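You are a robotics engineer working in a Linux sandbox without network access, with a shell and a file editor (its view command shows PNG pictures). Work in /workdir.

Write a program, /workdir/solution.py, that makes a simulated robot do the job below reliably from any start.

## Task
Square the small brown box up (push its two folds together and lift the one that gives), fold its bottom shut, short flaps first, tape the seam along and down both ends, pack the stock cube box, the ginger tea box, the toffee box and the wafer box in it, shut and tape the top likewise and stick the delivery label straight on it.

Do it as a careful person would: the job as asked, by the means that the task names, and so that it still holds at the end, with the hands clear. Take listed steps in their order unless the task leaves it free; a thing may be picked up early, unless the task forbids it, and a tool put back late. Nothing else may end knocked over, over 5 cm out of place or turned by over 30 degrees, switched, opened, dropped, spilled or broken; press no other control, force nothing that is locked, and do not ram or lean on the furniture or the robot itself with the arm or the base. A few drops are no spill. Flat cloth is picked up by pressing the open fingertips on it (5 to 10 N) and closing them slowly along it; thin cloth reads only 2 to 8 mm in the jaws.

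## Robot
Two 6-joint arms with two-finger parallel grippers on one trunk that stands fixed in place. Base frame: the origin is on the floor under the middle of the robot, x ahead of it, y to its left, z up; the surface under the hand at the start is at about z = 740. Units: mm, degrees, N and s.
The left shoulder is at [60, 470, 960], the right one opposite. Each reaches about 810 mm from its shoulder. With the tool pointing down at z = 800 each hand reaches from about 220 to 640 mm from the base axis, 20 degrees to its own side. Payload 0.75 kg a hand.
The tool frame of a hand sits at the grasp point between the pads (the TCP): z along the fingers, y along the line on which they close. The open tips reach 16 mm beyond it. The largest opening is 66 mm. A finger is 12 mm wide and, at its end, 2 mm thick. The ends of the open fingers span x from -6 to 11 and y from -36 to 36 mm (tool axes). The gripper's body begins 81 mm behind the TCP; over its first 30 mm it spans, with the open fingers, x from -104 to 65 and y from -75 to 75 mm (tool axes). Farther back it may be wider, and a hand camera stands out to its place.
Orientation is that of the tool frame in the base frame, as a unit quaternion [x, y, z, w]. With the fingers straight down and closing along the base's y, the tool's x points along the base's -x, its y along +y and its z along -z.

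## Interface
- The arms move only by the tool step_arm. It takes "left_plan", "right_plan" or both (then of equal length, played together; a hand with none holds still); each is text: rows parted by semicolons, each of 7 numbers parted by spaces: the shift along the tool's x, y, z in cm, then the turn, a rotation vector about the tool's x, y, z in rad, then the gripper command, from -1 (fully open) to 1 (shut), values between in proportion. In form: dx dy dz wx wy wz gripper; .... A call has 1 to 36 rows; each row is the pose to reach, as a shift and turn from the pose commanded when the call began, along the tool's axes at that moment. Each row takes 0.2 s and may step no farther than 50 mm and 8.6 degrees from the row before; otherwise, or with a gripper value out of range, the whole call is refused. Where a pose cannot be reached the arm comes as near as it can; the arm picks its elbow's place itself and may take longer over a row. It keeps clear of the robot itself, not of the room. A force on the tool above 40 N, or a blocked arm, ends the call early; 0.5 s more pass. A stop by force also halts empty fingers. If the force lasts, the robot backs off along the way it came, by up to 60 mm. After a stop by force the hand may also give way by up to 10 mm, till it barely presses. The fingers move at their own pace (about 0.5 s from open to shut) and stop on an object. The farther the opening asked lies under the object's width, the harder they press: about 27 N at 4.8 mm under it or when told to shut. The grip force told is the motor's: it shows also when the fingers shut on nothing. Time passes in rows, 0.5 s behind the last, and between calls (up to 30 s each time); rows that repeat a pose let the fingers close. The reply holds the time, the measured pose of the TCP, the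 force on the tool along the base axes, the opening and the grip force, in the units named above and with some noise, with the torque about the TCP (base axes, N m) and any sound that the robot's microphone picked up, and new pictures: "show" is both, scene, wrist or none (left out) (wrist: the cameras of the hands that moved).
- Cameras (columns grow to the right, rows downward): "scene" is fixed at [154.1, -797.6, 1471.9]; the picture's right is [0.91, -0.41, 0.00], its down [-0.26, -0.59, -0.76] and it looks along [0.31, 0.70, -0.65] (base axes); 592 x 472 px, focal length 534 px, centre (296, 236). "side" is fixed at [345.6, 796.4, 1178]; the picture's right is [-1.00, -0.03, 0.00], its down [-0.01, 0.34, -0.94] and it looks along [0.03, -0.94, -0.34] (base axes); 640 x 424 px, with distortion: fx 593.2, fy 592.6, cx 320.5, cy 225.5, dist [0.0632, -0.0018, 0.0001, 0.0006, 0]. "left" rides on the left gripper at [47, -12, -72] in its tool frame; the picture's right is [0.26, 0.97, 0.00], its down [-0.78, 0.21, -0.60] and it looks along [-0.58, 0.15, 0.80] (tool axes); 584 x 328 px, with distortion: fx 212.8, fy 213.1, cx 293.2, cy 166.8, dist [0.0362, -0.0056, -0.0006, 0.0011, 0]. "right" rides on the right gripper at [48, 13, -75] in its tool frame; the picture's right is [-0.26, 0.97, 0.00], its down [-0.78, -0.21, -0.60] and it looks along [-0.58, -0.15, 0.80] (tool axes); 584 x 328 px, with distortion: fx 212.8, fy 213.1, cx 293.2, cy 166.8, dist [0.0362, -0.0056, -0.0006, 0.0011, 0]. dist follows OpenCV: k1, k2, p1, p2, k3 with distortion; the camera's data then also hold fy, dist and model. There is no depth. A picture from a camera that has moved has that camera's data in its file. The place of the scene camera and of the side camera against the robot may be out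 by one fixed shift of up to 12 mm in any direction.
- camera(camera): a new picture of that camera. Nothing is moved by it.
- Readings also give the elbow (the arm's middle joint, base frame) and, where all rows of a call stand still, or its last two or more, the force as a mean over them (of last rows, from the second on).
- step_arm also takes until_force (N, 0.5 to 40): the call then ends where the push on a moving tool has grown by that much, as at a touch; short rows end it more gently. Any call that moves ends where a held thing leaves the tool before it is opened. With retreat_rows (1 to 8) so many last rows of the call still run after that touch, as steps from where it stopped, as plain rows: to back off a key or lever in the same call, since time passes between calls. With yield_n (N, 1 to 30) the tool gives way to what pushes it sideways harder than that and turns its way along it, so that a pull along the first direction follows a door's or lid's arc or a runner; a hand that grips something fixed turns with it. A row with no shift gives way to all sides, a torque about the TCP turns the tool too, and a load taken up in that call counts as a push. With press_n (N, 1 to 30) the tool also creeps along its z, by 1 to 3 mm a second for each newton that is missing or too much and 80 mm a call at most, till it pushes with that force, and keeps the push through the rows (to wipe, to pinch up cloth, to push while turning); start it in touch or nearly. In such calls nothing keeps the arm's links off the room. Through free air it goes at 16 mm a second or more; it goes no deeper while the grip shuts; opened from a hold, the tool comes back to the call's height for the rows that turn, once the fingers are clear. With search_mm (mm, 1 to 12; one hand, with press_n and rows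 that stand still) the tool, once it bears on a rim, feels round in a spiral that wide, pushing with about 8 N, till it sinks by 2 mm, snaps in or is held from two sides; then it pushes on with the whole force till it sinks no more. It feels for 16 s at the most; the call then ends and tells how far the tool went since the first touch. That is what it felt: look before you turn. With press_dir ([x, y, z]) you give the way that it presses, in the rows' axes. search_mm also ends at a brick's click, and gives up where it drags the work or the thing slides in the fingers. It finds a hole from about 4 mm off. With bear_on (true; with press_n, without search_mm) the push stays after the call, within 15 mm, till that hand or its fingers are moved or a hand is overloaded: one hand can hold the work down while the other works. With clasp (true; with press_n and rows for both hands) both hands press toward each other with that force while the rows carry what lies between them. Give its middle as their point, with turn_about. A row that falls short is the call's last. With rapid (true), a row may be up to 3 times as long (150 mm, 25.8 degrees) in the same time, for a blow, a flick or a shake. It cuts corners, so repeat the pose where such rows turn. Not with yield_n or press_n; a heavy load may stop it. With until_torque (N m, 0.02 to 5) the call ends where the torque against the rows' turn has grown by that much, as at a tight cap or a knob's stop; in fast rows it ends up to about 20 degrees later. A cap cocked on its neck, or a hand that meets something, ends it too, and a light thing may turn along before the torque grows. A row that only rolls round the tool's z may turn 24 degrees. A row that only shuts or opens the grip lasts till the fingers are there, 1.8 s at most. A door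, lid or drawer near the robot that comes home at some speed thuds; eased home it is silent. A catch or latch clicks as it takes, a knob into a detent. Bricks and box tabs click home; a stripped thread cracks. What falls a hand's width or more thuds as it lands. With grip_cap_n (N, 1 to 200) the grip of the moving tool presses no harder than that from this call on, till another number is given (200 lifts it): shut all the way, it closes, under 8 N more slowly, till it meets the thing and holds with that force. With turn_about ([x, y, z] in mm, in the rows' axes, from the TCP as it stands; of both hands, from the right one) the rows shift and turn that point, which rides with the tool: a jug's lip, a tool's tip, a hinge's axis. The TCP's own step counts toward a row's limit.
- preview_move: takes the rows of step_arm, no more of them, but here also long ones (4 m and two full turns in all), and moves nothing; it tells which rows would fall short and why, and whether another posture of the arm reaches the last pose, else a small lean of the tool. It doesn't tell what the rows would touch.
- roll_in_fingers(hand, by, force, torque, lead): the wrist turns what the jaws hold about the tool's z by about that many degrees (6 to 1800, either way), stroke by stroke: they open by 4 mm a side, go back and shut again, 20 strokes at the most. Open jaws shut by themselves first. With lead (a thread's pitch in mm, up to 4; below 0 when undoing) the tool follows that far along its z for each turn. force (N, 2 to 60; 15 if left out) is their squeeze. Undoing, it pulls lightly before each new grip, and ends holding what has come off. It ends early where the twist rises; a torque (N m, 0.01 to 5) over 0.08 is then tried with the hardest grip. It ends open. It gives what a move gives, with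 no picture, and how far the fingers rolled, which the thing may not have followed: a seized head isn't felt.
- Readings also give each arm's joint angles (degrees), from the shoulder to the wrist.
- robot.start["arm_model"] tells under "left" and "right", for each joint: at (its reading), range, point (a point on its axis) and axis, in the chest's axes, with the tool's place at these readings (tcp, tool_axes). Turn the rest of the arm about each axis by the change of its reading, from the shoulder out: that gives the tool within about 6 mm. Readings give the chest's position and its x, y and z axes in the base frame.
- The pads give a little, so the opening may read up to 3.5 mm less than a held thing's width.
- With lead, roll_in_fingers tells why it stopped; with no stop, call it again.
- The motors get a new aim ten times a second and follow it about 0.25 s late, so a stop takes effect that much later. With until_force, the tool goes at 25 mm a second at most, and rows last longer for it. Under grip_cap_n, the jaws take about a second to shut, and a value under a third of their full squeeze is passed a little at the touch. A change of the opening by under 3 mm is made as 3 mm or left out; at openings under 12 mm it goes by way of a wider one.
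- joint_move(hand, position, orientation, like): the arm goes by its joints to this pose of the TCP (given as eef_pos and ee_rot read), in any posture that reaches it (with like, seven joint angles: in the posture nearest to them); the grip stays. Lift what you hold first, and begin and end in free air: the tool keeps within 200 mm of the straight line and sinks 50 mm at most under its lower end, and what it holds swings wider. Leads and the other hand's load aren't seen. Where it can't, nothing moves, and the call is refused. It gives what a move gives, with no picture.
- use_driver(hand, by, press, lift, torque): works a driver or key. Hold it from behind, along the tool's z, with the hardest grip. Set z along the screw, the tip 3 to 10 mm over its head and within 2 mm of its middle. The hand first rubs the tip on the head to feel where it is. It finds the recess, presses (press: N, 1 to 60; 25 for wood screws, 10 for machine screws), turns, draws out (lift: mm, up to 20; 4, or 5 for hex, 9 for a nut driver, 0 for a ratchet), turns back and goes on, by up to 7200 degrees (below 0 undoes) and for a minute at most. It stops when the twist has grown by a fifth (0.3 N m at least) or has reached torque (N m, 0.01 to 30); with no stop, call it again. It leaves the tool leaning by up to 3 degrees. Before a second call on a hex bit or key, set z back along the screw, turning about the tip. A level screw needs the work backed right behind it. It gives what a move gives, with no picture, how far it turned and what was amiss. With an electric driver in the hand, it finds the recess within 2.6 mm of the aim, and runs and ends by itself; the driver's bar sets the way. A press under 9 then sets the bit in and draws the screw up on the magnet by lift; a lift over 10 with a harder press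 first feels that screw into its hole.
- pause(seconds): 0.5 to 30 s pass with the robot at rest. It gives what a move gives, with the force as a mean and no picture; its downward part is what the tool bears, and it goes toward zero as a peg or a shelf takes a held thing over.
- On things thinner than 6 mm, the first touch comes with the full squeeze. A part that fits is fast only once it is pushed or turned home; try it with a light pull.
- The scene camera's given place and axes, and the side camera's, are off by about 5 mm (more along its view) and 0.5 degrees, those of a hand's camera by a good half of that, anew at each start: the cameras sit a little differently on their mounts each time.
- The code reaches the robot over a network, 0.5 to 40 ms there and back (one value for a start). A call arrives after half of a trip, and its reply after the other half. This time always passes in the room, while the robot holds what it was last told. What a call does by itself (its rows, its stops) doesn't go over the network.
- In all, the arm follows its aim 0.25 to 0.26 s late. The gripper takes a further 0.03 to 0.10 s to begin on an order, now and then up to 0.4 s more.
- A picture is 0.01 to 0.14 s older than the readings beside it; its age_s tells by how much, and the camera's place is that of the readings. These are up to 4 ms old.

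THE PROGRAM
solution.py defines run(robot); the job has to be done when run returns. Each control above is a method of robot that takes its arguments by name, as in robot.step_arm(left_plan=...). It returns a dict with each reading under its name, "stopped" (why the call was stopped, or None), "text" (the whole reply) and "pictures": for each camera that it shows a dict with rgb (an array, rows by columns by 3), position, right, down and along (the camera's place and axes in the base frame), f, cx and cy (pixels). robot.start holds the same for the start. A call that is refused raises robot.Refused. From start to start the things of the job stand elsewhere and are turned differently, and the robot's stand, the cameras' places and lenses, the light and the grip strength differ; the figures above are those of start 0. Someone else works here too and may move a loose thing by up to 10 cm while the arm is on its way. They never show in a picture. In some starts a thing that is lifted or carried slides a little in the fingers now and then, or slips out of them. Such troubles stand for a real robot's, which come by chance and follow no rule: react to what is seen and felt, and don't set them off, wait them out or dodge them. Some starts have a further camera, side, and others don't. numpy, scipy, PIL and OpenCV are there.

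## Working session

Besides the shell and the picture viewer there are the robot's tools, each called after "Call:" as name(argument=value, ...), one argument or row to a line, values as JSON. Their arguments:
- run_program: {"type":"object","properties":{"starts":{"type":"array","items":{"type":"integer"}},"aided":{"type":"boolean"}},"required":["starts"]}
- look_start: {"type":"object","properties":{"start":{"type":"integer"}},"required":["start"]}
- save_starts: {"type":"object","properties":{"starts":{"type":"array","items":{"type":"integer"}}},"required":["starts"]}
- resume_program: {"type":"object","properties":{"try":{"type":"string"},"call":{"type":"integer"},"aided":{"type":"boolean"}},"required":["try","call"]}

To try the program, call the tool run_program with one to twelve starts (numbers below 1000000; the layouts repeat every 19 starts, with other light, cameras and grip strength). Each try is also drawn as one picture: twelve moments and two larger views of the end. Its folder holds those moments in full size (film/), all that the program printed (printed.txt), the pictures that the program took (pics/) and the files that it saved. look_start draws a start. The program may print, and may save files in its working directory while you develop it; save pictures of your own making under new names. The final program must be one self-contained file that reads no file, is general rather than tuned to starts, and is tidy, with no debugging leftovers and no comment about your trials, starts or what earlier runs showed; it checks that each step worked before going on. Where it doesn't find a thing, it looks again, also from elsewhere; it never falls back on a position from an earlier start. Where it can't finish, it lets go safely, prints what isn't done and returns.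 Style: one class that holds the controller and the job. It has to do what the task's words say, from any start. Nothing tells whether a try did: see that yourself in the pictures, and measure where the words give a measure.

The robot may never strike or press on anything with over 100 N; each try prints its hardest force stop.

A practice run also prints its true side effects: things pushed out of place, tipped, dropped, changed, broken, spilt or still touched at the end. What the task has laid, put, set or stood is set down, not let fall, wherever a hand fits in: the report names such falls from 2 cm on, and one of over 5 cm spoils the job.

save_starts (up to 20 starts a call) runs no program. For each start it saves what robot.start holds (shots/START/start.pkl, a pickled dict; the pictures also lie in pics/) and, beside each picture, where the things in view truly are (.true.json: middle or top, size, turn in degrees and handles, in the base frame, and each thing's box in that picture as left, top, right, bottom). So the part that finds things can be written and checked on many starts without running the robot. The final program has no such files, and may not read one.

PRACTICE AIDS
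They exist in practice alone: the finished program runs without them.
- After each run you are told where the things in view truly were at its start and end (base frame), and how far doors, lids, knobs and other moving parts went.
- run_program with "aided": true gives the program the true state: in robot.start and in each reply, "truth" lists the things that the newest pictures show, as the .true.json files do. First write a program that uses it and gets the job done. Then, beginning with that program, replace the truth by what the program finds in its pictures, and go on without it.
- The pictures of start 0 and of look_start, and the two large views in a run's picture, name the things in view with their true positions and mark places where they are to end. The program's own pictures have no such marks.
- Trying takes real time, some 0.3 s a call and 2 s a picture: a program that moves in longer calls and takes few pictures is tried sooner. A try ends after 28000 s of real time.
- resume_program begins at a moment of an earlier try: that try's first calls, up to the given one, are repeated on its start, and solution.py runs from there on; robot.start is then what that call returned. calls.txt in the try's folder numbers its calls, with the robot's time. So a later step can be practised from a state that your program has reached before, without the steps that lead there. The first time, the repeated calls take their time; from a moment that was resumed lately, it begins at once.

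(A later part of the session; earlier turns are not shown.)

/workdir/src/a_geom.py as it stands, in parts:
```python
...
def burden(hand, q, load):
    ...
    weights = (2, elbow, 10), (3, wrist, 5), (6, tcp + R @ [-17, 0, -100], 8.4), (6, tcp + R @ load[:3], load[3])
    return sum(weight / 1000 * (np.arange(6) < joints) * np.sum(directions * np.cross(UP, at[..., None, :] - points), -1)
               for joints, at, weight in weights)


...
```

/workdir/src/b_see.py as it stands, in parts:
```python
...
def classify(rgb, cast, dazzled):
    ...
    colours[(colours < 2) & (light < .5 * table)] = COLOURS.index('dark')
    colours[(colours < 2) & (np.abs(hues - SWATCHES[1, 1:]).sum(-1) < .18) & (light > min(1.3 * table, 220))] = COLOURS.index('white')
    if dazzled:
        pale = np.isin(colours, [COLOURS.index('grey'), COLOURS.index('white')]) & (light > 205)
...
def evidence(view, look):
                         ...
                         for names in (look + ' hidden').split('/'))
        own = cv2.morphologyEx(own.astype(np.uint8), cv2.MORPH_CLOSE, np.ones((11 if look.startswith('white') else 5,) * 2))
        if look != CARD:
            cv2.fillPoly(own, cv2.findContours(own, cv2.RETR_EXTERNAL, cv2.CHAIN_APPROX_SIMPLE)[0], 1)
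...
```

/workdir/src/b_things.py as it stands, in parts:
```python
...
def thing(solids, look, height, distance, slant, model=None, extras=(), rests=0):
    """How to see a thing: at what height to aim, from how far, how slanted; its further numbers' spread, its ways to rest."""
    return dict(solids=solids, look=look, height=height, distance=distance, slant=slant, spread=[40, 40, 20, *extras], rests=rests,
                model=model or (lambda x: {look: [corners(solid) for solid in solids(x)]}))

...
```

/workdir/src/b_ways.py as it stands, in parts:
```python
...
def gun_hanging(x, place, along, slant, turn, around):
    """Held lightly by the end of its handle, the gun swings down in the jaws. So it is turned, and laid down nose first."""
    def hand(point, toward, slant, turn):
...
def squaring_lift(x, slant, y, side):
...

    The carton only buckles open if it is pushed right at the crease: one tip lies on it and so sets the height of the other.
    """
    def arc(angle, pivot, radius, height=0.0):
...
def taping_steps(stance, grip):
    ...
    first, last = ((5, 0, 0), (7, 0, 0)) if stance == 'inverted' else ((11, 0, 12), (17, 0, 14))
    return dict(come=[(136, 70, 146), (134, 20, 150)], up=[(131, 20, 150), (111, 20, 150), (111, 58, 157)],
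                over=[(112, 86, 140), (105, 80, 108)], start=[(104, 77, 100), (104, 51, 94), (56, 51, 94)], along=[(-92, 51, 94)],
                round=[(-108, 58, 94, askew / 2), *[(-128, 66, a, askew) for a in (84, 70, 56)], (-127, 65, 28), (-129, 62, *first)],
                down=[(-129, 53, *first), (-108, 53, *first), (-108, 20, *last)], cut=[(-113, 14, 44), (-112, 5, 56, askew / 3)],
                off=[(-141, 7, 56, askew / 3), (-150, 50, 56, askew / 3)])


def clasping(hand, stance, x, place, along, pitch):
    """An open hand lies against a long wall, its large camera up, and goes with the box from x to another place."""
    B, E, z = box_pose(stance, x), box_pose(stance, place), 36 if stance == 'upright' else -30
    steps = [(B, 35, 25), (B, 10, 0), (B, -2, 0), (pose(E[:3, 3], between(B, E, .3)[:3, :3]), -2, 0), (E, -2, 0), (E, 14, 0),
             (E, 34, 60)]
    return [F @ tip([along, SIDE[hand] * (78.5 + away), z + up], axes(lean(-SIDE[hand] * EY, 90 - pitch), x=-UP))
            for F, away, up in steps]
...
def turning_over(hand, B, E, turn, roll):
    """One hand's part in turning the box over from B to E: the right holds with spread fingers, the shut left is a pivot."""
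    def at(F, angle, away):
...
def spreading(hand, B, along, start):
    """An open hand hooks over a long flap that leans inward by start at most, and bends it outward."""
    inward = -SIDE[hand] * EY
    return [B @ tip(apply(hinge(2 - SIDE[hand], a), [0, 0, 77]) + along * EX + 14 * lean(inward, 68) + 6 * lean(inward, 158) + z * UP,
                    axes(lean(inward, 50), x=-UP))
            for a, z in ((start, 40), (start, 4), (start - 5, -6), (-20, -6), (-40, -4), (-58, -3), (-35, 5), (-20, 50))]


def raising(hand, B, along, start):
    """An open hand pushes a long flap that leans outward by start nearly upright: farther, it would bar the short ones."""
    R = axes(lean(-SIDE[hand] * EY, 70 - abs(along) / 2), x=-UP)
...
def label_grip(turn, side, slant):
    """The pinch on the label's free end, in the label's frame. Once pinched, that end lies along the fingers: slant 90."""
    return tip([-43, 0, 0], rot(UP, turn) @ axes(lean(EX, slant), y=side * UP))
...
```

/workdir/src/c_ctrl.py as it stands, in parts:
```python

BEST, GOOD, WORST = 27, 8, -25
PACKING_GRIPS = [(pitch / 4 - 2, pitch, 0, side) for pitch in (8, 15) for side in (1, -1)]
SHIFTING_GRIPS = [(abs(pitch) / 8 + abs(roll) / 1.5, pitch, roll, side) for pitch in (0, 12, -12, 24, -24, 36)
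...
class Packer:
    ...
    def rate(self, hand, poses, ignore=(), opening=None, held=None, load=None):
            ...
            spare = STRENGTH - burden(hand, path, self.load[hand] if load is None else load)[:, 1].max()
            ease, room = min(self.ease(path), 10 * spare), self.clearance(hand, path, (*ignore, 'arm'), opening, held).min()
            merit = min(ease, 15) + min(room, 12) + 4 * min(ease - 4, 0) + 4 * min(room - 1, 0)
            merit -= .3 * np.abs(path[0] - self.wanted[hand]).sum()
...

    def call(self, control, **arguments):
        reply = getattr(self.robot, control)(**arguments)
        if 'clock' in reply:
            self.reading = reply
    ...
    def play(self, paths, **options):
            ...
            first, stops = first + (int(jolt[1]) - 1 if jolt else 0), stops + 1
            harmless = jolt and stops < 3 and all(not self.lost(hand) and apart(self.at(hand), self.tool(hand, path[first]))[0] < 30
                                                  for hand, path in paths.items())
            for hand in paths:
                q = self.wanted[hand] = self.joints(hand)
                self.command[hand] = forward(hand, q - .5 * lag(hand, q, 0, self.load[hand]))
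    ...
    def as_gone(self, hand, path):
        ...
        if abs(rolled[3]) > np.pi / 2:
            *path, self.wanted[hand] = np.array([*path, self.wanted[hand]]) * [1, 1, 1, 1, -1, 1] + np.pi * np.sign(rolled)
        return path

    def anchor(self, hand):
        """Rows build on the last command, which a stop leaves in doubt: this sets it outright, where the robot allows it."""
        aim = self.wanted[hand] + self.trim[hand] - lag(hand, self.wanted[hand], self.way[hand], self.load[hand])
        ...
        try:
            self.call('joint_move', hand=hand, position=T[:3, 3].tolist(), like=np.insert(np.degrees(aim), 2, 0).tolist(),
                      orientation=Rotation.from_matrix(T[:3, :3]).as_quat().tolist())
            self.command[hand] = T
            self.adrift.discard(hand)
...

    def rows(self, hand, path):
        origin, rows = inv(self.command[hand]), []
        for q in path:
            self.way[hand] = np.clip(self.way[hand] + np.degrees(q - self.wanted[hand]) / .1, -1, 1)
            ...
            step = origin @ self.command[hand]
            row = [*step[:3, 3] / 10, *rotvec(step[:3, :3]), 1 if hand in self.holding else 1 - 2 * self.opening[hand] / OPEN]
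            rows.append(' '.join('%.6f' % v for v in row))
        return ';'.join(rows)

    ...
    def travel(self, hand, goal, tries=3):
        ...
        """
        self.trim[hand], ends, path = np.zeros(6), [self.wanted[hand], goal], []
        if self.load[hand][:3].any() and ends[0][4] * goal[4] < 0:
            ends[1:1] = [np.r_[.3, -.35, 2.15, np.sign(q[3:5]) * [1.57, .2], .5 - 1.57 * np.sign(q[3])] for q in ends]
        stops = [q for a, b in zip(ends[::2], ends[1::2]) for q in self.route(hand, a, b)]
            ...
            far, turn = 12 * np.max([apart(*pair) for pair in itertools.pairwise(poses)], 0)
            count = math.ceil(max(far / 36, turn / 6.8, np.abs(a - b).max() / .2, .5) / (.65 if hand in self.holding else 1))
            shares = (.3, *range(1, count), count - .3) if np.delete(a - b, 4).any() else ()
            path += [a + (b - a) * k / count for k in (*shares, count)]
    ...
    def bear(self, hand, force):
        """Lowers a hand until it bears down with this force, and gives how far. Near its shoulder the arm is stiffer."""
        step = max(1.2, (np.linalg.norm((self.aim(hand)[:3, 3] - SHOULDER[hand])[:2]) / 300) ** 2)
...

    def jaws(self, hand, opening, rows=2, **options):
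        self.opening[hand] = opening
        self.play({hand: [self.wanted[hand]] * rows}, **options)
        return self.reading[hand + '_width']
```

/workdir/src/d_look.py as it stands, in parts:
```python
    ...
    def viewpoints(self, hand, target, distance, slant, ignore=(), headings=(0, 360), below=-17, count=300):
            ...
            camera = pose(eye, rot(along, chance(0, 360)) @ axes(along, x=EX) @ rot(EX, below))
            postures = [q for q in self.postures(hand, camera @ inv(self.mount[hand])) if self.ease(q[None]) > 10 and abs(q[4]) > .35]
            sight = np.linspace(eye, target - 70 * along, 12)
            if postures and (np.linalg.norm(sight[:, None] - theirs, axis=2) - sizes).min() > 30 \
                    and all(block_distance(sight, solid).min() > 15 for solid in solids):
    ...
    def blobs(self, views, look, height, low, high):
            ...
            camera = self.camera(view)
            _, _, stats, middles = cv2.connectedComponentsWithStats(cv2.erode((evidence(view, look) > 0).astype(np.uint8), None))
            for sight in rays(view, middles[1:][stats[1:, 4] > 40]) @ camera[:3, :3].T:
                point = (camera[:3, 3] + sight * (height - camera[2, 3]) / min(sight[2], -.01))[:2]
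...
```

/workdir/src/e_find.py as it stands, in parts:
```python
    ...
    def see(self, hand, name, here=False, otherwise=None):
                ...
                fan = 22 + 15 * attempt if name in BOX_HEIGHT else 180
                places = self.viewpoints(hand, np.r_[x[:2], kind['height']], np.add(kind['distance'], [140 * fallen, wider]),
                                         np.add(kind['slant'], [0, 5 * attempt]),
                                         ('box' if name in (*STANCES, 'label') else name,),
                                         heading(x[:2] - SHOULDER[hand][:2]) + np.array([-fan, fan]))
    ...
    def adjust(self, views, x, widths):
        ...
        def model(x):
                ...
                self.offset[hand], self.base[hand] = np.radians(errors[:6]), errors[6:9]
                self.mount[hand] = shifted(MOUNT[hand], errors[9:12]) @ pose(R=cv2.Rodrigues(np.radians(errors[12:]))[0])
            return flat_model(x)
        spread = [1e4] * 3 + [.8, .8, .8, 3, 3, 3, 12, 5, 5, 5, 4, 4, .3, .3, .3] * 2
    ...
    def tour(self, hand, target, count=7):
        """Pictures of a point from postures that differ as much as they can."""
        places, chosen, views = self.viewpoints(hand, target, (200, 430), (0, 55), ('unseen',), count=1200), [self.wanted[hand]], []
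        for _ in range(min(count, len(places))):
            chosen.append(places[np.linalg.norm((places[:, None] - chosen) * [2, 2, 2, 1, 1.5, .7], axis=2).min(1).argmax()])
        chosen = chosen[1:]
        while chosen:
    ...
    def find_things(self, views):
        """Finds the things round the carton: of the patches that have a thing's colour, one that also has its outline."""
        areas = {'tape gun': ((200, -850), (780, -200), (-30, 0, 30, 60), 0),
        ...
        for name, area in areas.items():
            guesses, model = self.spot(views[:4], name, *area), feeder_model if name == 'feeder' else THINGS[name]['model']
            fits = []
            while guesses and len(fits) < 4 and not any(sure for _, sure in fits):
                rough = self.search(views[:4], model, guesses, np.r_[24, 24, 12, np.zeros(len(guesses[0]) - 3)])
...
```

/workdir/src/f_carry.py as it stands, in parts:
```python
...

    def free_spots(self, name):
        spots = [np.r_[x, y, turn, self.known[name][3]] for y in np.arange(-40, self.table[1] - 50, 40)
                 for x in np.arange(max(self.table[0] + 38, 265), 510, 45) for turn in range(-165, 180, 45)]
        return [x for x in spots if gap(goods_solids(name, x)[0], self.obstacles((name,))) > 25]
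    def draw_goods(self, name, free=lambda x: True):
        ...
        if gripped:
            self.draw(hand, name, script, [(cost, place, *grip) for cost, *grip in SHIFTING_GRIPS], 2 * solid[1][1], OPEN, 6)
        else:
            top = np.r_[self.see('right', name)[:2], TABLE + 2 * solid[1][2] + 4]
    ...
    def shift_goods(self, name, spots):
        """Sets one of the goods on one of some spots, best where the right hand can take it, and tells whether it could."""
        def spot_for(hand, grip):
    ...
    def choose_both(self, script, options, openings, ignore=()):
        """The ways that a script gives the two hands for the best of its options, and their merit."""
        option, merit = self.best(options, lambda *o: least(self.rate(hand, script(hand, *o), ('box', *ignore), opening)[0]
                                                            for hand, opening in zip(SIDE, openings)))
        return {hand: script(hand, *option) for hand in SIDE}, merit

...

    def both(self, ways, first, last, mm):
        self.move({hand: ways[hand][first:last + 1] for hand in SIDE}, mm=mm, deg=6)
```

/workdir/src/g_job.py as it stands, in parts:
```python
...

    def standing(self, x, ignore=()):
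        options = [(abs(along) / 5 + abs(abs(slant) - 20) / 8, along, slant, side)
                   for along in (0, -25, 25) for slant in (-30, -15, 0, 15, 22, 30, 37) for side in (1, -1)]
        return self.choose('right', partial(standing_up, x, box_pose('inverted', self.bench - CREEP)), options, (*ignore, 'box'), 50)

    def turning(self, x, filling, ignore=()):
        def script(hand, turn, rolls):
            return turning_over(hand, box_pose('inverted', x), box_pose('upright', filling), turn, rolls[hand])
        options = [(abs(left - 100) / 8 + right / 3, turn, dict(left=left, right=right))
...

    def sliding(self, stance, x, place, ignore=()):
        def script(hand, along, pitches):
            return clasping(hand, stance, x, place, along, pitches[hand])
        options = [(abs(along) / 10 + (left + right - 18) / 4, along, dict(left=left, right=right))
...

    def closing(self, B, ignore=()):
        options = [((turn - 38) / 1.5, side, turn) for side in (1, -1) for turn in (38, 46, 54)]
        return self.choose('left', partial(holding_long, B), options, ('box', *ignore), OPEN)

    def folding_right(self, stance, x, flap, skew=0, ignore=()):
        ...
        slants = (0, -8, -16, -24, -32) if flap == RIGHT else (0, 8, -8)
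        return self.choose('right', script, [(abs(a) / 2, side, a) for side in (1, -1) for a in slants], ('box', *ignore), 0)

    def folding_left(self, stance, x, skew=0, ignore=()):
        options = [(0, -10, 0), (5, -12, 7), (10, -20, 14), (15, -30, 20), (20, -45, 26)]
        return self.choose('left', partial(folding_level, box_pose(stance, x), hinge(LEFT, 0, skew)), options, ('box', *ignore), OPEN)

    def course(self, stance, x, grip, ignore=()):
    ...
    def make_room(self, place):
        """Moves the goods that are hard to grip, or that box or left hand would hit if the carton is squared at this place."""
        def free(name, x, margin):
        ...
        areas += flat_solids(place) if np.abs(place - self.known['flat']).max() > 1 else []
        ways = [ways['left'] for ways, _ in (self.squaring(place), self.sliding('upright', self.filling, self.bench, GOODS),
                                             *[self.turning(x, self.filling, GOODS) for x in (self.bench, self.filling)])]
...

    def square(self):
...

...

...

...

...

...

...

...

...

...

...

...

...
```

```bash
cd /workdir && cat > tools/wrap.py <<'EOF'
import glob, io, tokenize, textwrap
W = 120
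def wrap_file(path):
    skipped = set()
    while True:
        lines = open(path).read().split('\n')
        long = [k for k, l in enumerate(lines) if len(l) > W and l not in skipped]
        if not long: return
        k = long[0]; line = lines[k]
        toks = list(tokenize.generate_tokens(io.StringIO('\n'.join(lines)).readline))
        stack, cands, prev = [], [], None
        for t in toks:
            if t.start[0] == k + 1 and stack and prev.end[0] == k + 1:
                kind = 0 if t.string == 'for' else 1 if prev.string == ',' else 2 if t.string in ('if', 'and', 'or', 'else') else 3 if t.string in ('+', '-', '@', '&', '|') and line[t.end[1]] == ' ' else None
                if kind is not None:
                    a, b = line[:t.start[1]].rstrip(), ' ' * stack[-1] + line[t.start[1]:]
                    if len(a) <= W and len(b) <= W:
                        cands.append((len(stack), kind, abs(len(a) - 95) , a, b))
            if t.type == tokenize.OP and t.string in '([{': stack.append(t.end[1])
            if t.type == tokenize.OP and t.string in ')]}': stack.pop()
            if t.start[0] == k + 1 and t.type in (tokenize.NL, tokenize.NEWLINE): open_after = len(stack)
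            prev = t
        if not cands:
            skipped.add(line); print('MANUAL', path, line.strip()[:70]); continue
        *_, a, b = min(cands)
        lines[k:k + 1] = [a, b]
        print(a); print(b)
        if not line.rstrip().endswith('\\') and open_after: print('  >>', lines[k + 2])
        open(path, 'w').write('\n'.join(lines))
for p in sorted(glob.glob('src/*.py')): wrap_file(p)
EOF
cat > /tmp/e1.py <<'EOF'
import sys; sys.path.insert(0, 'tools')
from ed import *
edit('src/b_see.py', [
("""    colours[(colours < 2) & (np.abs(hues - SWATCHES[1, 1:]).sum(-1) < .18) & (light > min(1.3 * table, 220))] = COLOURS.index('white')
""", """    neutral = np.abs(hues - SWATCHES[1, 1:]).sum(-1) < .18
    colours[(colours < 2) & neutral & (light > min(1.3 * table, 220))] = COLOURS.index('white')
"""),
("""        own = cv2.morphologyEx(own.astype(np.uint8), cv2.MORPH_CLOSE, np.ones((11 if look.startswith('white') else 5,) * 2))
""", """        size = 11 if look.startswith('white') else 5
        own = cv2.morphologyEx(own.astype(np.uint8), cv2.MORPH_CLOSE, np.ones((size, size)))
""")])
edit('src/a_geom.py', [
("""    return sum(weight / 1000 * (np.arange(6) < joints) * np.sum(directions * np.cross(UP, at[..., None, :] - points), -1)
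               for joints, at, weight in weights)
""", """    return sum(weight / 1000 * (np.arange(6) < joints) * (directions * np.cross(UP, at[..., None, :] - points)).sum(-1)
               for joints, at, weight in weights)
""")])
edit('src/b_things.py', [
('''    """How to see a thing: at what height to aim, from how far, how slanted; its further numbers' spread, its ways to rest."""
    return dict(solids=solids, look=look, height=height, distance=distance, slant=slant, spread=[40, 40, 20, *extras], rests=rests,
''', '''    """How to see a thing: at what height to aim, from how far and how slanted.

    extras tells how far its numbers after the third may be off, and rests in how many ways it can lie.
    """
    return dict(solids=solids, look=look, height=height, distance=distance, slant=slant,
                spread=[40, 40, 20, *extras], rests=rests,
''')])
edit('src/b_ways.py', [
('''"""Held lightly by the end of its handle, the gun swings down in the jaws. So it is turned, and laid down nose first."""''',
 '''"""Held lightly by its handle's end, the gun swings down in the jaws. So it is turned, and laid down nose first."""'''),
('''    The carton only buckles open if it is pushed right at the crease: one tip lies on it and so sets the height of the other.
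''', '''    The carton only buckles open if it is pushed right at the crease: one tip lies on it and sets the other's height.
'''),
('''                over=[(112, 86, 140), (105, 80, 108)], start=[(104, 77, 100), (104, 51, 94), (56, 51, 94)], along=[(-92, 51, 94)],
                round=[(-108, 58, 94, askew / 2), *[(-128, 66, a, askew) for a in (84, 70, 56)], (-127, 65, 28), (-129, 62, *first)],
                down=[(-129, 53, *first), (-108, 53, *first), (-108, 20, *last)], cut=[(-113, 14, 44), (-112, 5, 56, askew / 3)],
''', '''                over=[(112, 86, 140), (105, 80, 108)],
                start=[(104, 77, 100), (104, 51, 94), (56, 51, 94)],
                along=[(-92, 51, 94)],
                round=[(-108, 58, 94, askew / 2), *[(-128, 66, a, askew) for a in (84, 70, 56)],
                       (-127, 65, 28), (-129, 62, *first)],
                down=[(-129, 53, *first), (-108, 53, *first), (-108, 20, *last)],
                cut=[(-113, 14, 44), (-112, 5, 56, askew / 3)],
'''),
('''(134, 20, 150)], up=[''', '''(134, 20, 150)],
                up=['''),
('''    steps = [(B, 35, 25), (B, 10, 0), (B, -2, 0), (pose(E[:3, 3], between(B, E, .3)[:3, :3]), -2, 0), (E, -2, 0), (E, 14, 0),
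             (E, 34, 60)]
''', '''    steps = [(B, 35, 25), (B, 10, 0), (B, -2, 0), (pose(E[:3, 3], between(B, E, .3)[:3, :3]), -2, 0),
             (E, -2, 0), (E, 14, 0), (E, 34, 60)]
'''),
('''"""One hand's part in turning the box over from B to E: the right holds with spread fingers, the shut left is a pivot."""''',
 '''"""A hand's part in turning the box over from B to E: the spread right one turns it, the shut left is a pivot."""'''),
('''    inward = -SIDE[hand] * EY
    return [B @ tip(apply(hinge(2 - SIDE[hand], a), [0, 0, 77]) + along * EX + 14 * lean(inward, 68) + 6 * lean(inward, 158) + z * UP,
                    axes(lean(inward, 50), x=-UP))
            for a, z in ((start, 40), (start, 4), (start - 5, -6), (-20, -6), (-40, -4), (-58, -3), (-35, 5), (-20, 50))]
''', '''    inward = -SIDE[hand] * EY
    hook, R = along * EX + 14 * lean(inward, 68) + 6 * lean(inward, 158), axes(lean(inward, 50), x=-UP)
    steps = [(start, 40), (start, 4), (start - 5, -6), (-20, -6), (-40, -4), (-58, -3), (-35, 5), (-20, 50)]
    return [B @ tip(apply(hinge(2 - SIDE[hand], a), [0, 0, 77]) + hook + z * UP, R) for a, z in steps]
'''),
('''"""An open hand pushes a long flap that leans outward by start nearly upright: farther, it would bar the short ones."""''',
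 '''"""An open hand pushes a long flap that leans out by start nearly upright: farther, it would bar the short ones."""'''),
('''"""The pinch on the label's free end, in the label's frame. Once pinched, that end lies along the fingers: slant 90."""''',
 '''"""The pinch on the label's free end, in its frame. Once pinched, that end lies along the fingers: slant 90."""'''),
])
edit('src/c_ctrl.py', [
('''            ease, room = min(self.ease(path), 10 * spare), self.clearance(hand, path, (*ignore, 'arm'), opening, held).min()
''', '''            ease = min(self.ease(path), 10 * spare)
            room = self.clearance(hand, path, (*ignore, 'arm'), opening, held).min()
'''),
('''            harmless = jolt and stops < 3 and all(not self.lost(hand) and apart(self.at(hand), self.tool(hand, path[first]))[0] < 30
                                                  for hand, path in paths.items())
''', '''            harmless = jolt and stops < 3 and all(
                not self.lost(hand) and apart(self.at(hand), self.tool(hand, path[first]))[0] < 30
                for hand, path in paths.items())
'''),
('''            *path, self.wanted[hand] = np.array([*path, self.wanted[hand]]) * [1, 1, 1, 1, -1, 1] + np.pi * np.sign(rolled)
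''', '''            bent = np.array([*path, self.wanted[hand]]) * [1, 1, 1, 1, -1, 1]
            *path, self.wanted[hand] = bent + np.pi * np.sign(rolled)
'''),
('''"""Rows build on the last command, which a stop leaves in doubt: this sets it outright, where the robot allows it."""''',
 '''"""Rows build on the last command, which a stop leaves in doubt: this sets it anew, if the robot allows it."""'''),
('''            self.call('joint_move', hand=hand, position=T[:3, 3].tolist(), like=np.insert(np.degrees(aim), 2, 0).tolist(),
                      orientation=Rotation.from_matrix(T[:3, :3]).as_quat().tolist())
''', '''            self.call('joint_move', hand=hand, like=np.insert(np.degrees(aim), 2, 0).tolist(),
                      position=T[:3, 3].tolist(), orientation=Rotation.from_matrix(T[:3, :3]).as_quat().tolist())
'''),
('''            row = [*step[:3, 3] / 10, *rotvec(step[:3, :3]), 1 if hand in self.holding else 1 - 2 * self.opening[hand] / OPEN]
            rows.append(' '.join('%.6f' % v for v in row))
''', '''            gripper = 1 if hand in self.holding else 1 - 2 * self.opening[hand] / OPEN
            rows.append(' '.join('%.6f' % v for v in (*step[:3, 3] / 10, *rotvec(step[:3, :3]), gripper)))
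'''),
('''            count = math.ceil(max(far / 36, turn / 6.8, np.abs(a - b).max() / .2, .5) / (.65 if hand in self.holding else 1))
''', '''            count = math.ceil(max(far / 36, turn / 6.8, np.abs(a - b).max() / .2, .5) / pace)
'''),
('''        self.trim[hand], ends, path = np.zeros(6), [self.wanted[hand], goal], []
''', '''        self.trim[hand], ends, path = np.zeros(6), [self.wanted[hand], goal], []
        pace = .65 if hand in self.holding else 1
'''),
('''BEST, GOOD, WORST = 27, 8, -25
PACKING''', '''
# ------------------------------------------------------------------ the controller and the job
# A way is a list of tool poses, and a script gives one for each option (cost, ...). A way's merit grows with what the
# joints have to spare and with the room round the arm.

BEST, GOOD, WORST = 27, 8, -25
PACKING'''),
('''    def rows(self, hand, path):
''', '''    def rows(self, hand, path):
        """The plan for step_arm that takes an arm along a joint path."""
'''),
('''    def jaws(self, hand, opening, rows=2, **options):
''', '''    def jaws(self, hand, opening, rows=2, **options):
        """Opens or shuts a hand where it is, and gives the opening that it comes to."""
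'''),
('''    def call(self, control, **arguments):
''', '''    def call(self, control, **arguments):
        """Calls one of the robot's controls, and keeps its readings and what was heard."""
'''),
])
edit('src/d_look.py', [
('''            _, _, stats, middles = cv2.connectedComponentsWithStats(cv2.erode((evidence(view, look) > 0).astype(np.uint8), None))
''', '''            patches = cv2.erode((evidence(view, look) > 0).astype(np.uint8), None)
            _, _, stats, middles = cv2.connectedComponentsWithStats(patches)
'''),
('''            postures = [q for q in self.postures(hand, camera @ inv(self.mount[hand])) if self.ease(q[None]) > 10 and abs(q[4]) > .35]
''', '''            postures = [q for q in self.postures(hand, camera @ inv(self.mount[hand]))
                        if self.ease(q[None]) > 10 and abs(q[4]) > .35]
''')])
edit('src/e_find.py', [
('''                places = self.viewpoints(hand, np.r_[x[:2], kind['height']], np.add(kind['distance'], [140 * fallen, wider]),
''', '''                places = self.viewpoints(hand, np.r_[x[:2], kind['height']],
                                         np.add(kind['distance'], [140 * fallen, wider]),
'''),
('''                self.mount[hand] = shifted(MOUNT[hand], errors[9:12]) @ pose(R=cv2.Rodrigues(np.radians(errors[12:]))[0])
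''', '''                turn = cv2.Rodrigues(np.radians(errors[12:]))[0]
                self.mount[hand] = shifted(MOUNT[hand], errors[9:12]) @ pose(R=turn)
'''),
('''        places, chosen, views = self.viewpoints(hand, target, (200, 430), (0, 55), ('unseen',), count=1200), [self.wanted[hand]], []
        for _ in range(min(count, len(places))):
            chosen.append(places[np.linalg.norm((places[:, None] - chosen) * [2, 2, 2, 1, 1.5, .7], axis=2).min(1).argmax()])
''', '''        places = self.viewpoints(hand, target, (200, 430), (0, 55), ('unseen',), count=1200)
        chosen, views = [self.wanted[hand]], []
        for _ in range(min(count, len(places))):
            novelty = np.linalg.norm((places[:, None] - chosen) * [2, 2, 2, 1, 1.5, .7], axis=2).min(1)
            chosen.append(places[novelty.argmax()])
'''),
('''            guesses, model = self.spot(views[:4], name, *area), feeder_model if name == 'feeder' else THINGS[name]['model']
            fits = []
''', '''            model = feeder_model if name == 'feeder' else THINGS[name]['model']
            guesses, fits = self.spot(views[:4], name, *area), []
'''),
('''"""Finds the things round the carton: of the patches that have a thing's colour, one that also has its outline."""''',
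 '''"""Finds the things round the carton: of the patches with a thing's colour, one that also has its outline."""''')])
edit('src/f_carry.py', [
('''            self.draw(hand, name, script, [(cost, place, *grip) for cost, *grip in SHIFTING_GRIPS], 2 * solid[1][1], OPEN, 6)
''', '''            options = [(cost, place, *grip) for cost, *grip in SHIFTING_GRIPS]
            self.draw(hand, name, script, options, 2 * solid[1][1], OPEN, 6)
'''),
('''"""Sets one of the goods on one of some spots, best where the right hand can take it, and tells whether it could."""''',
 '''"""Sets one of the goods on one of some spots, best where the right hand can take it; tells whether it could."""'''),
('''        option, merit = self.best(options, lambda *o: least(self.rate(hand, script(hand, *o), ('box', *ignore), opening)[0]
                                                            for hand, opening in zip(SIDE, openings)))
''', '''        def merits(*option):
            for hand, opening in zip(SIDE, openings):
                yield self.rate(hand, script(hand, *option), ('box', *ignore), opening)[0]
        option, merit = self.best(options, lambda *o: least(merits(*o)))
'''),
('''    def both(self, ways, first, last, mm):
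''', '''    def both(self, ways, first, last, mm):
        """Moves both hands through a stretch of their ways."""
'''),
('''    def free_spots(self, name):
''', '''    def free_spots(self, name):
        """The spots on the left of the table where one of the goods would lie clear of everything."""
'''),
])
edit('src/g_job.py', [
('''    def standing(self, x, ignore=()):
''', '''    def standing(self, x, ignore=()):
        """The right hand's way for standing up a tube that lies at x, and its merit."""
'''),
('''        return self.choose('right', partial(standing_up, x, box_pose('inverted', self.bench - CREEP)), options, (*ignore, 'box'), 50)
''', '''        script = partial(standing_up, x, box_pose('inverted', self.bench - CREEP))
        return self.choose('right', script, options, (*ignore, 'box'), 50)
'''),
('''    def turning(self, x, filling, ignore=()):
''', '''    def turning(self, x, filling, ignore=()):
        """Both hands' ways for turning the box over from x to where it is filled, and their merit."""
'''),
('''    def sliding(self, stance, x, place, ignore=()):
''', '''    def sliding(self, stance, x, place, ignore=()):
        """Both hands' ways for sliding the box from x to another place, and their merit."""
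'''),
('''    def closing(self, B, ignore=()):
''', '''    def closing(self, B, ignore=()):
        """The left hand's way for holding the long flaps down, and its merit."""
'''),
('''        return self.choose('right', script, [(abs(a) / 2, side, a) for side in (1, -1) for a in slants], ('box', *ignore), 0)
''', '''        options = [(abs(slant) / 2, side, slant) for side in (1, -1) for slant in slants]
        return self.choose('right', script, options, ('box', *ignore), 0)
'''),
('''        options = [(0, -10, 0), (5, -12, 7), (10, -20, 14), (15, -30, 20), (20, -45, 26)]
        return self.choose('left', partial(folding_level, box_pose(stance, x), hinge(LEFT, 0, skew)), options, ('box', *ignore), OPEN)
''', '''        script = partial(folding_level, box_pose(stance, x), hinge(LEFT, 0, skew))
        options = [(0, -10, 0), (5, -12, 7), (10, -20, 14), (15, -30, 20), (20, -45, 26)]
        return self.choose('left', script, options, ('box', *ignore), OPEN)
'''),
('''        ways = [ways['left'] for ways, _ in (self.squaring(place), self.sliding('upright', self.filling, self.bench, GOODS),
                                             *[self.turning(x, self.filling, GOODS) for x in (self.bench, self.filling)])]
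        paths = [self.rate('left', way, ('box', 'table', *GOODS), 0)[1] for way in ways]
''', '''        plans = [self.squaring(place), self.sliding('upright', self.filling, self.bench, GOODS),
                 *[self.turning(x, self.filling, GOODS) for x in (self.bench, self.filling)]]
        paths = [self.rate('left', ways['left'], ('box', 'table', *GOODS), 0)[1] for ways, _ in plans]
'''),
('''    def square(self):
''', '''    def square(self):
        """Pushes the flat carton's two folds together, lifts the right one as it gives, and bends the tube square."""
'''),
('''    def clasp(self, place):
''', '''    def clasp(self, place):
        """Slides the box to a place between both hands, and tells whether they could get at it."""
'''),
('''    def push(self, aside, turn):
''', '''    def push(self, aside, turn):
        """Pushes the box to the left with the right hand, and tells whether that could get at it."""
'''),
('''        way, merit = self.choose('right', partial(clasping, 'right', self.stance, x, place, 0), [(0, 9), (5, 28), (8, 42)], ('box',), OPEN)
''', '''        script = partial(clasping, 'right', self.stance, x, place, 0)
        way, merit = self.choose('right', script, [(0, 9), (5, 28), (8, 42)], ('box',), OPEN)
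'''),
('''    def tow(self, far):
        x, options = self.known[self.stance], [(abs(slant) / 4, slant, side) for slant in (0, 15, -15) for side in (1, -1)]
        way, merit = self.choose('right', partial(towing, self.box(), hinge(RIGHT, x[4 + RIGHT], x[3]), far), options, ('box',), 50)
''', '''    def tow(self, far):
        """Draws the box along its seam with the right hand, and tells whether that could get at it."""
        x = self.known[self.stance]
        script = partial(towing, self.box(), hinge(RIGHT, x[4 + RIGHT], x[3]), far)
        options = [(abs(slant) / 4, slant, side) for slant in (0, 15, -15) for side in (1, -1)]
        way, merit = self.choose('right', script, options, ('box',), 50)
'''),
('''        ways, _ = self.choose_both(lambda hand, along: script(hand, self.box(), along), [(0, 0), (8, -25), (16, -50)], (OPEN, OPEN))
''', '''        options = [(0, 0), (8, -25), (16, -50)]
        ways, _ = self.choose_both(lambda hand, along: script(hand, self.box(), along), options, (OPEN, OPEN))
'''),
('''"""The points in the box at which the right hand's camera sees one of the goods. In the shade, blue is as dull as the table."""''',
 '''"""The points in the box at which the right camera sees one of the goods. Shaded blue looks like the table."""'''),
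('''        found = grid[self.shows(self.picture('right'), apply(self.box(), grid), GOODS[name][0].replace('blue', 'blue table'))]
''', '''        colours = GOODS[name][0].replace('blue', 'blue table')
        found = grid[self.shows(self.picture('right'), apply(self.box(), grid), colours)]
'''),
('''    def find_fallen(self):
''', '''    def find_fallen(self):
        """Looks for whatever has slipped out of a hand: goods in the box and on the table, then the gun."""
'''),
('''                self.go_to_any('right', self.viewpoints('right', self.box()[:3, 3], (250, 330), (0, 12), ('box', name), below=0))
''', '''                above = self.viewpoints('right', self.box()[:3, 3], (250, 330), (0, 12), ('box', name), below=0)
                self.go_to_any('right', above)
'''),
('''    def fold(self, flap):
''', '''    def fold(self, flap):
        """Folds an upper flap with the right hand, which stays on it, and gives that hand's way."""
'''),
('''        if not level or all(self.see('right', self.stance, otherwise={RIGHT: angle})[4 + RIGHT] < 70 for angle in (45, 90)):
''', '''        if not level or all(self.see('right', self.stance, otherwise={RIGHT: a})[4 + RIGHT] < 70 for a in (45, 90)):
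'''),
('''"""Draws the gun to its place, or lifts it there if it has to be turned round or over, and tells whether it could."""''',
 '''"""Draws the gun to its place, or lifts it there if it must be turned round or over; tells whether it could."""'''),
('''        for suits, script, options, force in ((free, gun_drawing, drawing, 100), (x[3] < 1.5, gun_hanging, hanging, 15)):
''', '''        means = (free, gun_drawing, drawing, 100), (x[3] < 1.5, gun_hanging, hanging, 15)
        for suits, script, options, force in means:
'''),
('''    def gun_room(self, x, step):
''', '''    def gun_room(self, x, step):
        """The gun's least distance from the box while it is drawn from x by a step."""
'''),
('''    def cut(self, steps, width):
''', '''    def cut(self, steps, width):
        """Tips the blade onto the tape, deeper each time until it snaps, and tells whether it did."""
'''),
('''"""Feels for an end of the box with the roller and rolls along it, again and harder if the tape does not take."""''',
 '''"""Feels for an end of the box with the roller and rolls along it, again and harder till the tape takes."""'''),
('''"""Whether there is tape down the far (1) or the near end (-1), or along the seam (0). In one look, glare may hide it."""''',
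 '''"""Whether there is tape down the far (1) or near end (-1), or along the seam (0). Glare may spoil one look."""'''),
('''        points = np.linspace([113.5 * end, 0, 43], [113.5 * end, 0, 21], 6) if end else np.linspace([-95, 0, TOP], [95, 0, TOP], 20)
        places = self.viewpoints('right', apply(B, points.mean(0)), (180, 280), (30, 55) if end else (10, 45), ('box',),
                                 heading(-end * B[:3, 0]) + np.array([-35, 35]) if end else (0, 360), 22, 1000)
''', '''        if end:
            points = np.linspace([113.5 * end, 0, 43], [113.5 * end, 0, 21], 6)
            slant, headings = (30, 55), heading(-end * B[:3, 0]) + np.array([-35, 35])
        else:
            points, slant, headings = np.linspace([-95, 0, TOP], [95, 0, TOP], 20), (10, 45), (0, 360)
        places = self.viewpoints('right', apply(B, points.mean(0)), (180, 280), slant, ('box',), headings, 22, 1000)
'''),
('''            self.go_to_any('right', [q for q in places if all(np.abs(q - p)[:3].max() > .2 for p in tried)] or places)
''', '''            self.go_to_any('right', [q for q in places if all(np.abs(q - p)[:3].max() > .2 for p in tried)] or places)
'''),
('''            return peeling(feeder, label_grip(turn, side, 72)), laying(self.box() @ pose([0, aside, TOP]), pinch), pinch
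''', '''            return peeling(feeder, label_grip(turn, side, 72)), laying(self.box() @ pose([0, aside, TOP]), pinch), pinch
'''),
('''    def label(self):
''', '''    def label(self):
        """Peels, lays, straightens and presses on the label, from wherever a setback has left that."""
'''),
('''        print('The label lies %.0f mm and %.0f degrees off its place.' % apart(self.label_error(), pose()))
''', '''        if np.greater(apart(self.label_error(), pose()), (30, 6)).any():
            raise RuntimeError('the label lies askew')
'''),
('''    def attempt(self, what, step):
''', '''    def attempt(self, what, step):
        """Runs a step, and tells whether it worked."""
'''),
('''    def work(self):
''', '''    def work(self):
        """Does the steps in their order. After a setback it clears the hands and tries that step again."""
'''),
])
EOF
python3 /tmp/e1.py && python3 tools/wrap.py
```

```text
    handle = [(x, -18 + s * y, t * z) for x in (-152.5, -23) for y, z in ((11, 11), (7, 16))
              for s in (1, -1) for t in (1, -1)]
    roll, core = (np.maximum(arc, [-99, edge, -99])
                  for arc in (gun_arc(54.3, -24) + gun_arc(54.3, 24), gun_arc(37.5, face)))
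    steps = [(-14, 55, slant), (-11, -2, slant), (-5, 8, slant), (26, 14, 36), (45, 27, 43),
             (14, 32, 43), (-75, 125, 43)]
    return [F @ tip([u, y, z], axes(lean(-EX, slant if k < 7 else 6), y=side * EX), 33 * side)
            for k, (u, z) in enumerate(steps)]
    lifting, hanging = (flap @ pose(R=rot(EY, a)) @ tip([0, 0, 0], axes(lean(-EY, slant), y=side * EX))
                        for a in (-18, 0))
        point = rot(EY, angle) @ [0, 0 if short else -55, radius] - rot(EY, max(angle, tilt + 23)) @ [4.5,
                                                                                                      0, 22] - sink * UP
    return [L @ shifted(grip, d)
            for d in ([-45, 0, 2], [0, 0, 0], [-15, 0, 12], [-50, 0, 30], [-110, 0, 70], [-110, 0, 120])]
            path = np.vstack([np.linspace(c, d, int(length(c, d) / 12) + 2)
                              for c, d in itertools.pairwise(crossing(a, b))])
            new = np.clip(new, np.maximum(JOINT_LOW, [-1, -.9, .5, -9, -9, -9]),
                          np.minimum(JOINT_HIGH, [1.8, 9, 2.7, 9, 9, 9]))
        self.go_to_any(hand,
                       [q for roll in range(0, 360, 45) for q in self.postures(hand, rest @ pose(R=rot(UP, roll)))])
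MANUAL src/c_ctrl.py """Lowers a hand until it bears down with this force, and gives how fa
        return dict(view, logs=np.log(cv2.GaussianBlur(rgb, (0, 0), 1) + 12),
                    layers=[*cv2.split(chroma(rgb, .4)), rgb[..., 1] / 500])
        self.solids['unseen'] = [block(pose(), [STAND, -800, 700], [900, 600, 830]),
                                 block(pose(), [640, -800, 700], [900, 600, 1050])]
        stops = [(heel / 3 + abs(slant - 30) / 2, heel, slant, side) for heel in (0, 10)
                 for slant in (30, 24, 36, 16) for side in (1, -1)]
        way = [taping(box_pose(stance, x), *step) @ grip for steps in taping_steps(stance, grip).values()
               for step in steps]
        shifts = [(np.linalg.norm(shift) / 8, FILLING + shift)
                  for shift in itertools.product((0, -15, 15, 30), range(0, 91, 15), (0, 6, -6))]
MANUAL src/g_job.py """Moves the goods that are hard to grip, or that box or left hand wou
            return any(self.shift_goods(name, [x for x in self.free_spots(name) if free(name, x, margin)])
                       for margin in (22, 12))
            return [shifted(end, self.box()[:3, :3] @ [-x * column, -y * row, z])
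                    for x, y, z in ((10, 25, 200), (2, 2, 35), (0, 0, 2))]
MANUAL src/g_job.py """Finds how the gun sits between the jaws: roughly by its colours, th
        fits = [rough + [a, x + a / 2, y, z + a, 0] for a in range(-8, 9, 2)
                for x, y, z in itertools.product((-2, 0, 2), repeat=3)]
                   for along in (70, 90, 45) for slant in (0, 20, -20) for turn in (0, 180)
                   for around in (0, 360, -360)]
        return min(gap(solid, self.solids['box']) for share in (.3, .6, 1)
                   for solid in gun_solids(x + share * step)[2:])
                   for slant, cost in costs.items() for aside in (76, 60) for turn in (0, -20, -40)
                   for nearer in (0, 50, 100)]
        return any(path[0, 4] * self.wanted['right'][4] > 0 and self.ease(path) > 3
                   for path in self.ways('right', course(self.grip)[0]))
MANUAL src/g_job.py """Takes the gun through some steps, and gives what was heard: tape ri
        return any('snap' in self.roll([(x + deeper, *rest) for x, *rest in steps], 6, self.pried(width))
                   for deeper in (0, 4, 8))
            pixels = np.array([project(view, self.camera(view), apply(B, points + y * EY))
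                               for y in (-7, 7, -52, 52)]).T[::-1]
MANUAL src/g_job.py """The left hand's ways to peel the label off and to lay it on the box
            return least(self.rate('left', way, (touched,), 26)[0]
                         for way, touched in zip(ways(*option), ('feeder', 'box')))
                                   for turn in (0, -15, -25, -35, -45) for side in (1, -1) for aside in (0, 12, 25)],
                                  merit)
MANUAL src/g_job.py """Draws the hands back from whatever they touch, and sets down what t
                ('shut and tape the top', self.seal), ('stick the label on', self.label),
                ('clear the hands', self.let_go)]
```

```bash
cd /workdir && cat > /tmp/e2.py <<'EOF'
import sys; sys.path.insert(0, 'tools')
from ed import *
edit('src/b_ways.py', [
("""        point = rot(EY, angle) @ [0, 0 if short else -55, radius] - rot(EY, max(angle, tilt + 23)) @ [4.5,
                                                                                                      0, 22] - sink * UP
""", """        edge = rot(EY, angle) @ [0, 0 if short else -55, radius]
        point = edge - rot(EY, max(angle, tilt + 23)) @ [4.5, 0, 22] - sink * UP
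""")])
edit('src/c_ctrl.py', [
("""        self.go_to_any(hand,
                       [q for roll in range(0, 360, 45) for q in self.postures(hand, rest @ pose(R=rot(UP, roll)))])
""", """        rests = [rest @ pose(R=rot(UP, roll)) for roll in range(0, 360, 45)]
        self.go_to_any(hand, [q for T in rests for q in self.postures(hand, T)])
"""),
('''"""Lowers a hand until it bears down with this force, and gives how far. Near its shoulder the arm is stiffer."""''',
 '''"""Lowers a hand till it bears down with this force, and gives how far. The arm is stiffer close in."""''')])
edit('src/g_job.py', [
("""        stops = [(heel / 3 + abs(slant - 30) / 2, heel, slant, side) for heel in (0, 10)
                 for slant""", """        stops = [(heel / 3 + abs(slant - 30) / 2, heel, slant, side)
                 for heel in (0, 10) for slant"""),
("""        way = [taping(box_pose(stance, x), *step) @ grip for steps in taping_steps(stance, grip).values()
               for step in steps]
""", """        way = [taping(box_pose(stance, x), *step) @ grip
               for steps in taping_steps(stance, grip).values() for step in steps]
"""),
('''"""Moves the goods that are hard to grip, or that box or left hand would hit if the carton is squared at this place."""''',
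 '''"""Moves the goods that are hard to grip, or in the way of box or left hand if it is squared at this place."""'''),
('''"""Finds how the gun sits between the jaws: roughly by its colours, then by its edges. It seldom slides again."""''',
 '''"""Finds how the gun sits in the jaws: roughly by its colours, then by its edges. It seldom slides again."""'''),
("""        fits = [rough + [a, x + a / 2, y, z + a, 0] for a in range(-8, 9, 2)
                for x""", """        fits = [rough + [a, x + a / 2, y, z + a, 0]
                for a in range(-8, 9, 2) for x"""),
("""                   for along in (70, 90, 45) for slant in (0, 20, -20) for turn in (0, 180)
                   for around""", """                   for along in (70, 90, 45) for slant in (0, 20, -20)
                   for turn in (0, 180) for around"""),
("""        return min(gap(solid, self.solids['box']) for share in (.3, .6, 1)
                   for solid""", """        return min(gap(solid, self.solids['box'])
                   for share in (.3, .6, 1) for solid"""),
("""                   for slant, cost in costs.items() for aside in (76, 60) for turn in (0, -20, -40)
                   for nearer""", """                   for slant, cost in costs.items() for aside in (76, 60)
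                   for turn in (0, -20, -40) for nearer"""),
('''"""Takes the gun through some steps, and gives what was heard: tape rips as it is laid, and snaps as it is cut."""''',
 '''"""Takes the gun through some steps, and gives what was heard: tape rips as it is laid, and snaps when cut."""'''),
('''"""The left hand's ways to peel the label off and to lay it on the box, its pinch on the label, and their merit."""''',
 '''"""The left hand's ways to peel the label off and lay it on the box, its pinch on it, and their merit."""'''),
("""        option, found = self.best([(abs(turn + 15) / 5 + aside / 10, turn, side, aside)
                                   for turn in (0, -15, -25, -35, -45) for side in (1, -1) for aside in (0, 12, 25)],
                                  merit)
""", """        options = [(abs(turn + 15) / 5 + aside / 10, turn, side, aside)
                   for turn in (0, -15, -25, -35, -45) for side in (1, -1) for aside in (0, 12, 25)]
        option, found = self.best(options, merit)
"""),
('''"""Draws the hands back from whatever they touch, and sets down what they hold. One that holds the laid label stays."""''',
 '''"""Draws the hands back from what they touch and sets down what they hold. One with the laid label stays."""'''),
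("""        return [('find the things', self.survey), ('square the box', self.square), ('stand it up', self.stand_up),
                ('shut and tape its bottom', self.seal), ('turn it over', self.turn_over),
                *[('pack %d of the goods' % count, partial(self.pack, count)) for count in (1, 2, 3, 4)],
                ('shut and tape the top', self.seal), ('stick the label on', self.label),
                ('clear the hands', self.let_go)]
""", """        return [('find the things', self.survey),
                ('square the box', self.square),
                ('stand it up', self.stand_up),
                ('shut and tape its bottom', self.seal),
                ('turn it over', self.turn_over),
                *[('pack %d of the goods' % count, partial(self.pack, count)) for count in (1, 2, 3, 4)],
                ('shut and tape the top', self.seal),
                ('stick the label on', self.label),
                ('clear the hands', self.let_go)]
"""),
])
EOF
python3 /tmp/e2.py; awk 'length>120 {print FILENAME":"FNR":"$0}' src/*.py
cat > tools/astdiff.py <<'EOF'
import ast, glob, sys, difflib
def dump(d):
    t = ast.parse(''.join(open(p).read() for p in sorted(glob.glob(d + '/*.py'))))
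    for n in ast.walk(t):
        if isinstance(n, (ast.FunctionDef, ast.ClassDef, ast.Module)) and ast.get_docstring(n): n.body = n.body[1:]
    return ast.unparse(t).split('\n')
for l in difflib.unified_diff(dump(sys.argv[1]), dump('src'), n=0, lineterm=''):
    if not l.startswith('@@'): print(l[0], l[1:].strip()[:int(sys.argv[2]) if len(sys.argv) > 2 else 60])
EOF
python3 tools/astdiff.py bak/src091 50 | wc -l; ./mk.sh src/*.py && time python3 tools/dry4.py 2>&1 | tail -30
```

```text
110
0 t1123 n371 p72 cpu29 | bench [355 -130 -34]; drag 130 [-28 28]->[466 -245 -54]; tof->[463 40]; slide-turn_over
1 t1064 n337 p67 cpu22 | bench [355 -130 -34]; slide-turn_over
2 t1158 n384 p75 cpu28 | bench [355 -130 -34]; drag -130 [0 100]->[368 -175 -107]; gin->[265 80]; l sto[-12 9 1]; sto->[400 160]; r waf[610 -97 -121 0 12 28 -1]; slide-turn_over
3 t1099 n351 p69 cpu32 | bench [355 -130 -34]; fill [355 -220 0]; slide-turn_over; l sto[12 -9 -1]
4 t1125 n358 p69 cpu33 | bench [345 -130 -37]; fill [370 -205 0]; slide-turn_over
5 t1141 n365 p71 cpu32 | bench [355 -130 -34]; fill [355 -220 0]; sto->[490 240]; slide-turn_over
6 t1177 n386 p74 cpu31 | bench [355 -130 -37]; drag 130 [100 0]->[374 -252 -92]; sto->[445 160]; tof->[490 280]; slide-turn_over
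7 t1118 n364 p71 cpu24 | bench [355 -130 -34]; sto->[355 120]; slide-turn_over
8 t1159 n384 p75 cpu25 | bench [355 -130 -34]; l tof[0 9 1]; tof->[490 280]; sto->[400 120]; slide-turn_over; slide-peel
9 t1085 n349 p69 cpu22 | bench [355 -130 -34]; sto->[288 80]; slide-turn_over
10 t1057 n334 p67 cpu23 | bench [355 -130 -34]; fill [370 -220 0]; slide-turn_over
11 t1153 n376 p73 cpu47 | bench [355 -130 -34]; fill [355 -175 -6]; drag 130 [49 -49]->[391 -209 -91]; gin->[490 320]; r tap[376 -496 12 0 0 0 180]; slide-turn_over
12 t1058 n340 p67 cpu23 | bench [355 -130 -34]; fill [370 -220 0]; sto->[265 80]; slide-turn_over
13 t1125 n365 p72 cpu26 | bench [355 -130 -34]; drag -130 [-71 71]->[347 -242 -95]; tof->[490 0]; sto->[400 120]; slide-turn_over
14 t1072 n347 p68 cpu46 | fill [355 -220 -6]; take_gun:2085 r m-1(e19 c28); l tof[24 9 -1]
15 t1133 n369 p72 cpu27 | bench [355 -130 -34]; fill [370 -220 0]; drag -130 [70 0]->[338 -267 -85]; sto->[265 80]; tof->[490 120]; slide-turn_over
16 t1208 n390 p75 cpu65 | bench [385 -130 -34]; fill [400 -235 6]; waf->[383 200]; r sto[533 33 -9 0 -24 23 -1]; slide-line_up; slide-turn_over; put:1434 r m3(e5 c2); take_gun:2085 r m0(e13 c9)
17 t1138 n369 p72 cpu25 | bench [355 -130 -34]; drag -130 [-71 71]->[373 -147 -111]; tof->[310 240]; sto->[490 280]; slide-turn_over
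18 t1048 n335 p67 cpu18 | bench [355 -130 -34]; sto->[328 80]; slide-turn_over
real	5m5.320s
user	9m47.104s
sys	0m1.285s
```

```bash
cd /workdir && ./mk.sh src/*.py && cat > tools/names.py <<'EOF'
import symtable, builtins, re, ast
s = open('solution.py').read()
top = symtable.symtable(s, 'solution.py', 'exec')
G = {y.get_name() for y in top.get_symbols() if y.is_assigned() or y.is_imported() or y.is_namespace()}
def walk(t):
    for y in t.get_symbols():
        if y.is_global() and y.is_referenced() and y.get_name() not in G and not hasattr(builtins, y.get_name()):
            print('undefined', t.get_name(), y.get_name())
    for c in t.get_children(): walk(c)
walk(top)
for n in ast.walk(ast.parse(s)):
    if isinstance(n, ast.FunctionDef) and len(re.findall(r'\b%s\b' % n.name, s)) < 2: print('unused', n.name)
for g in G:
    if len(re.findall(r'\b%s\b' % g, s)) < 2: print('unused global', g)
EOF
python3 tools/names.py; grep -n "print(\|open(\|truth\|start " solution.py | head -20; cp -r src bak/src092
```

```text
unused run
unused __init__
unused global OVER
unused global run
254:def footprint(x, margin=0):
387:    return {CARD: [corners(solid) for solid in (*box_solids('upright', x), footprint(x, -4))]}
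520:    start = np.r_[apply(gun_pose(x), pivot)[:2], TABLE + 26]
686:    """An open hand hooks over a long flap that leans inward by start at most, and bends it outward."""
689:    steps = [(start, 40), (start, 4), (start - 5, -6), (-20, -6), (-40, -4), (-58, -3), (-35, 5), (-20, 50)]
694:    """An open hand pushes a long flap that leans out by start nearly upright: farther, it would bar the short ones."""
697:            for a, away in ((start - 5, 30), (start, 4), (-8, 4), (9, 4), (-12, 35))]
851:        path, start = [q], self.tool(hand, q)
864:            start = T
1510:                yield 3 * gap(goods_solids(name, start + share * (x - start))[0], self.obstacles((name,))) - 45 * share
1521:        places = [start + [*shift, 0] for shift in itertools.product(range(-120, 41, 40), across, turns)]
1645:            yield min(2 * gap(footprint(x), fixed), (x[0] - self.table[0]) / 2 - 25)
1649:            yield 2 * min(gap(footprint(x), fixed), gap(footprint(x - CREEP), fixed))
1687:        areas = [footprint(self.bench - CREEP, 10), footprint(self.filling, 45)]
2317:            print('Could not %s: %s.' % (what, trouble))
2332:                print('Not done: %s.' % ', '.join(what for what, _ in steps[k:]))
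2334:        print('The box is packed, taped and labelled.')
```

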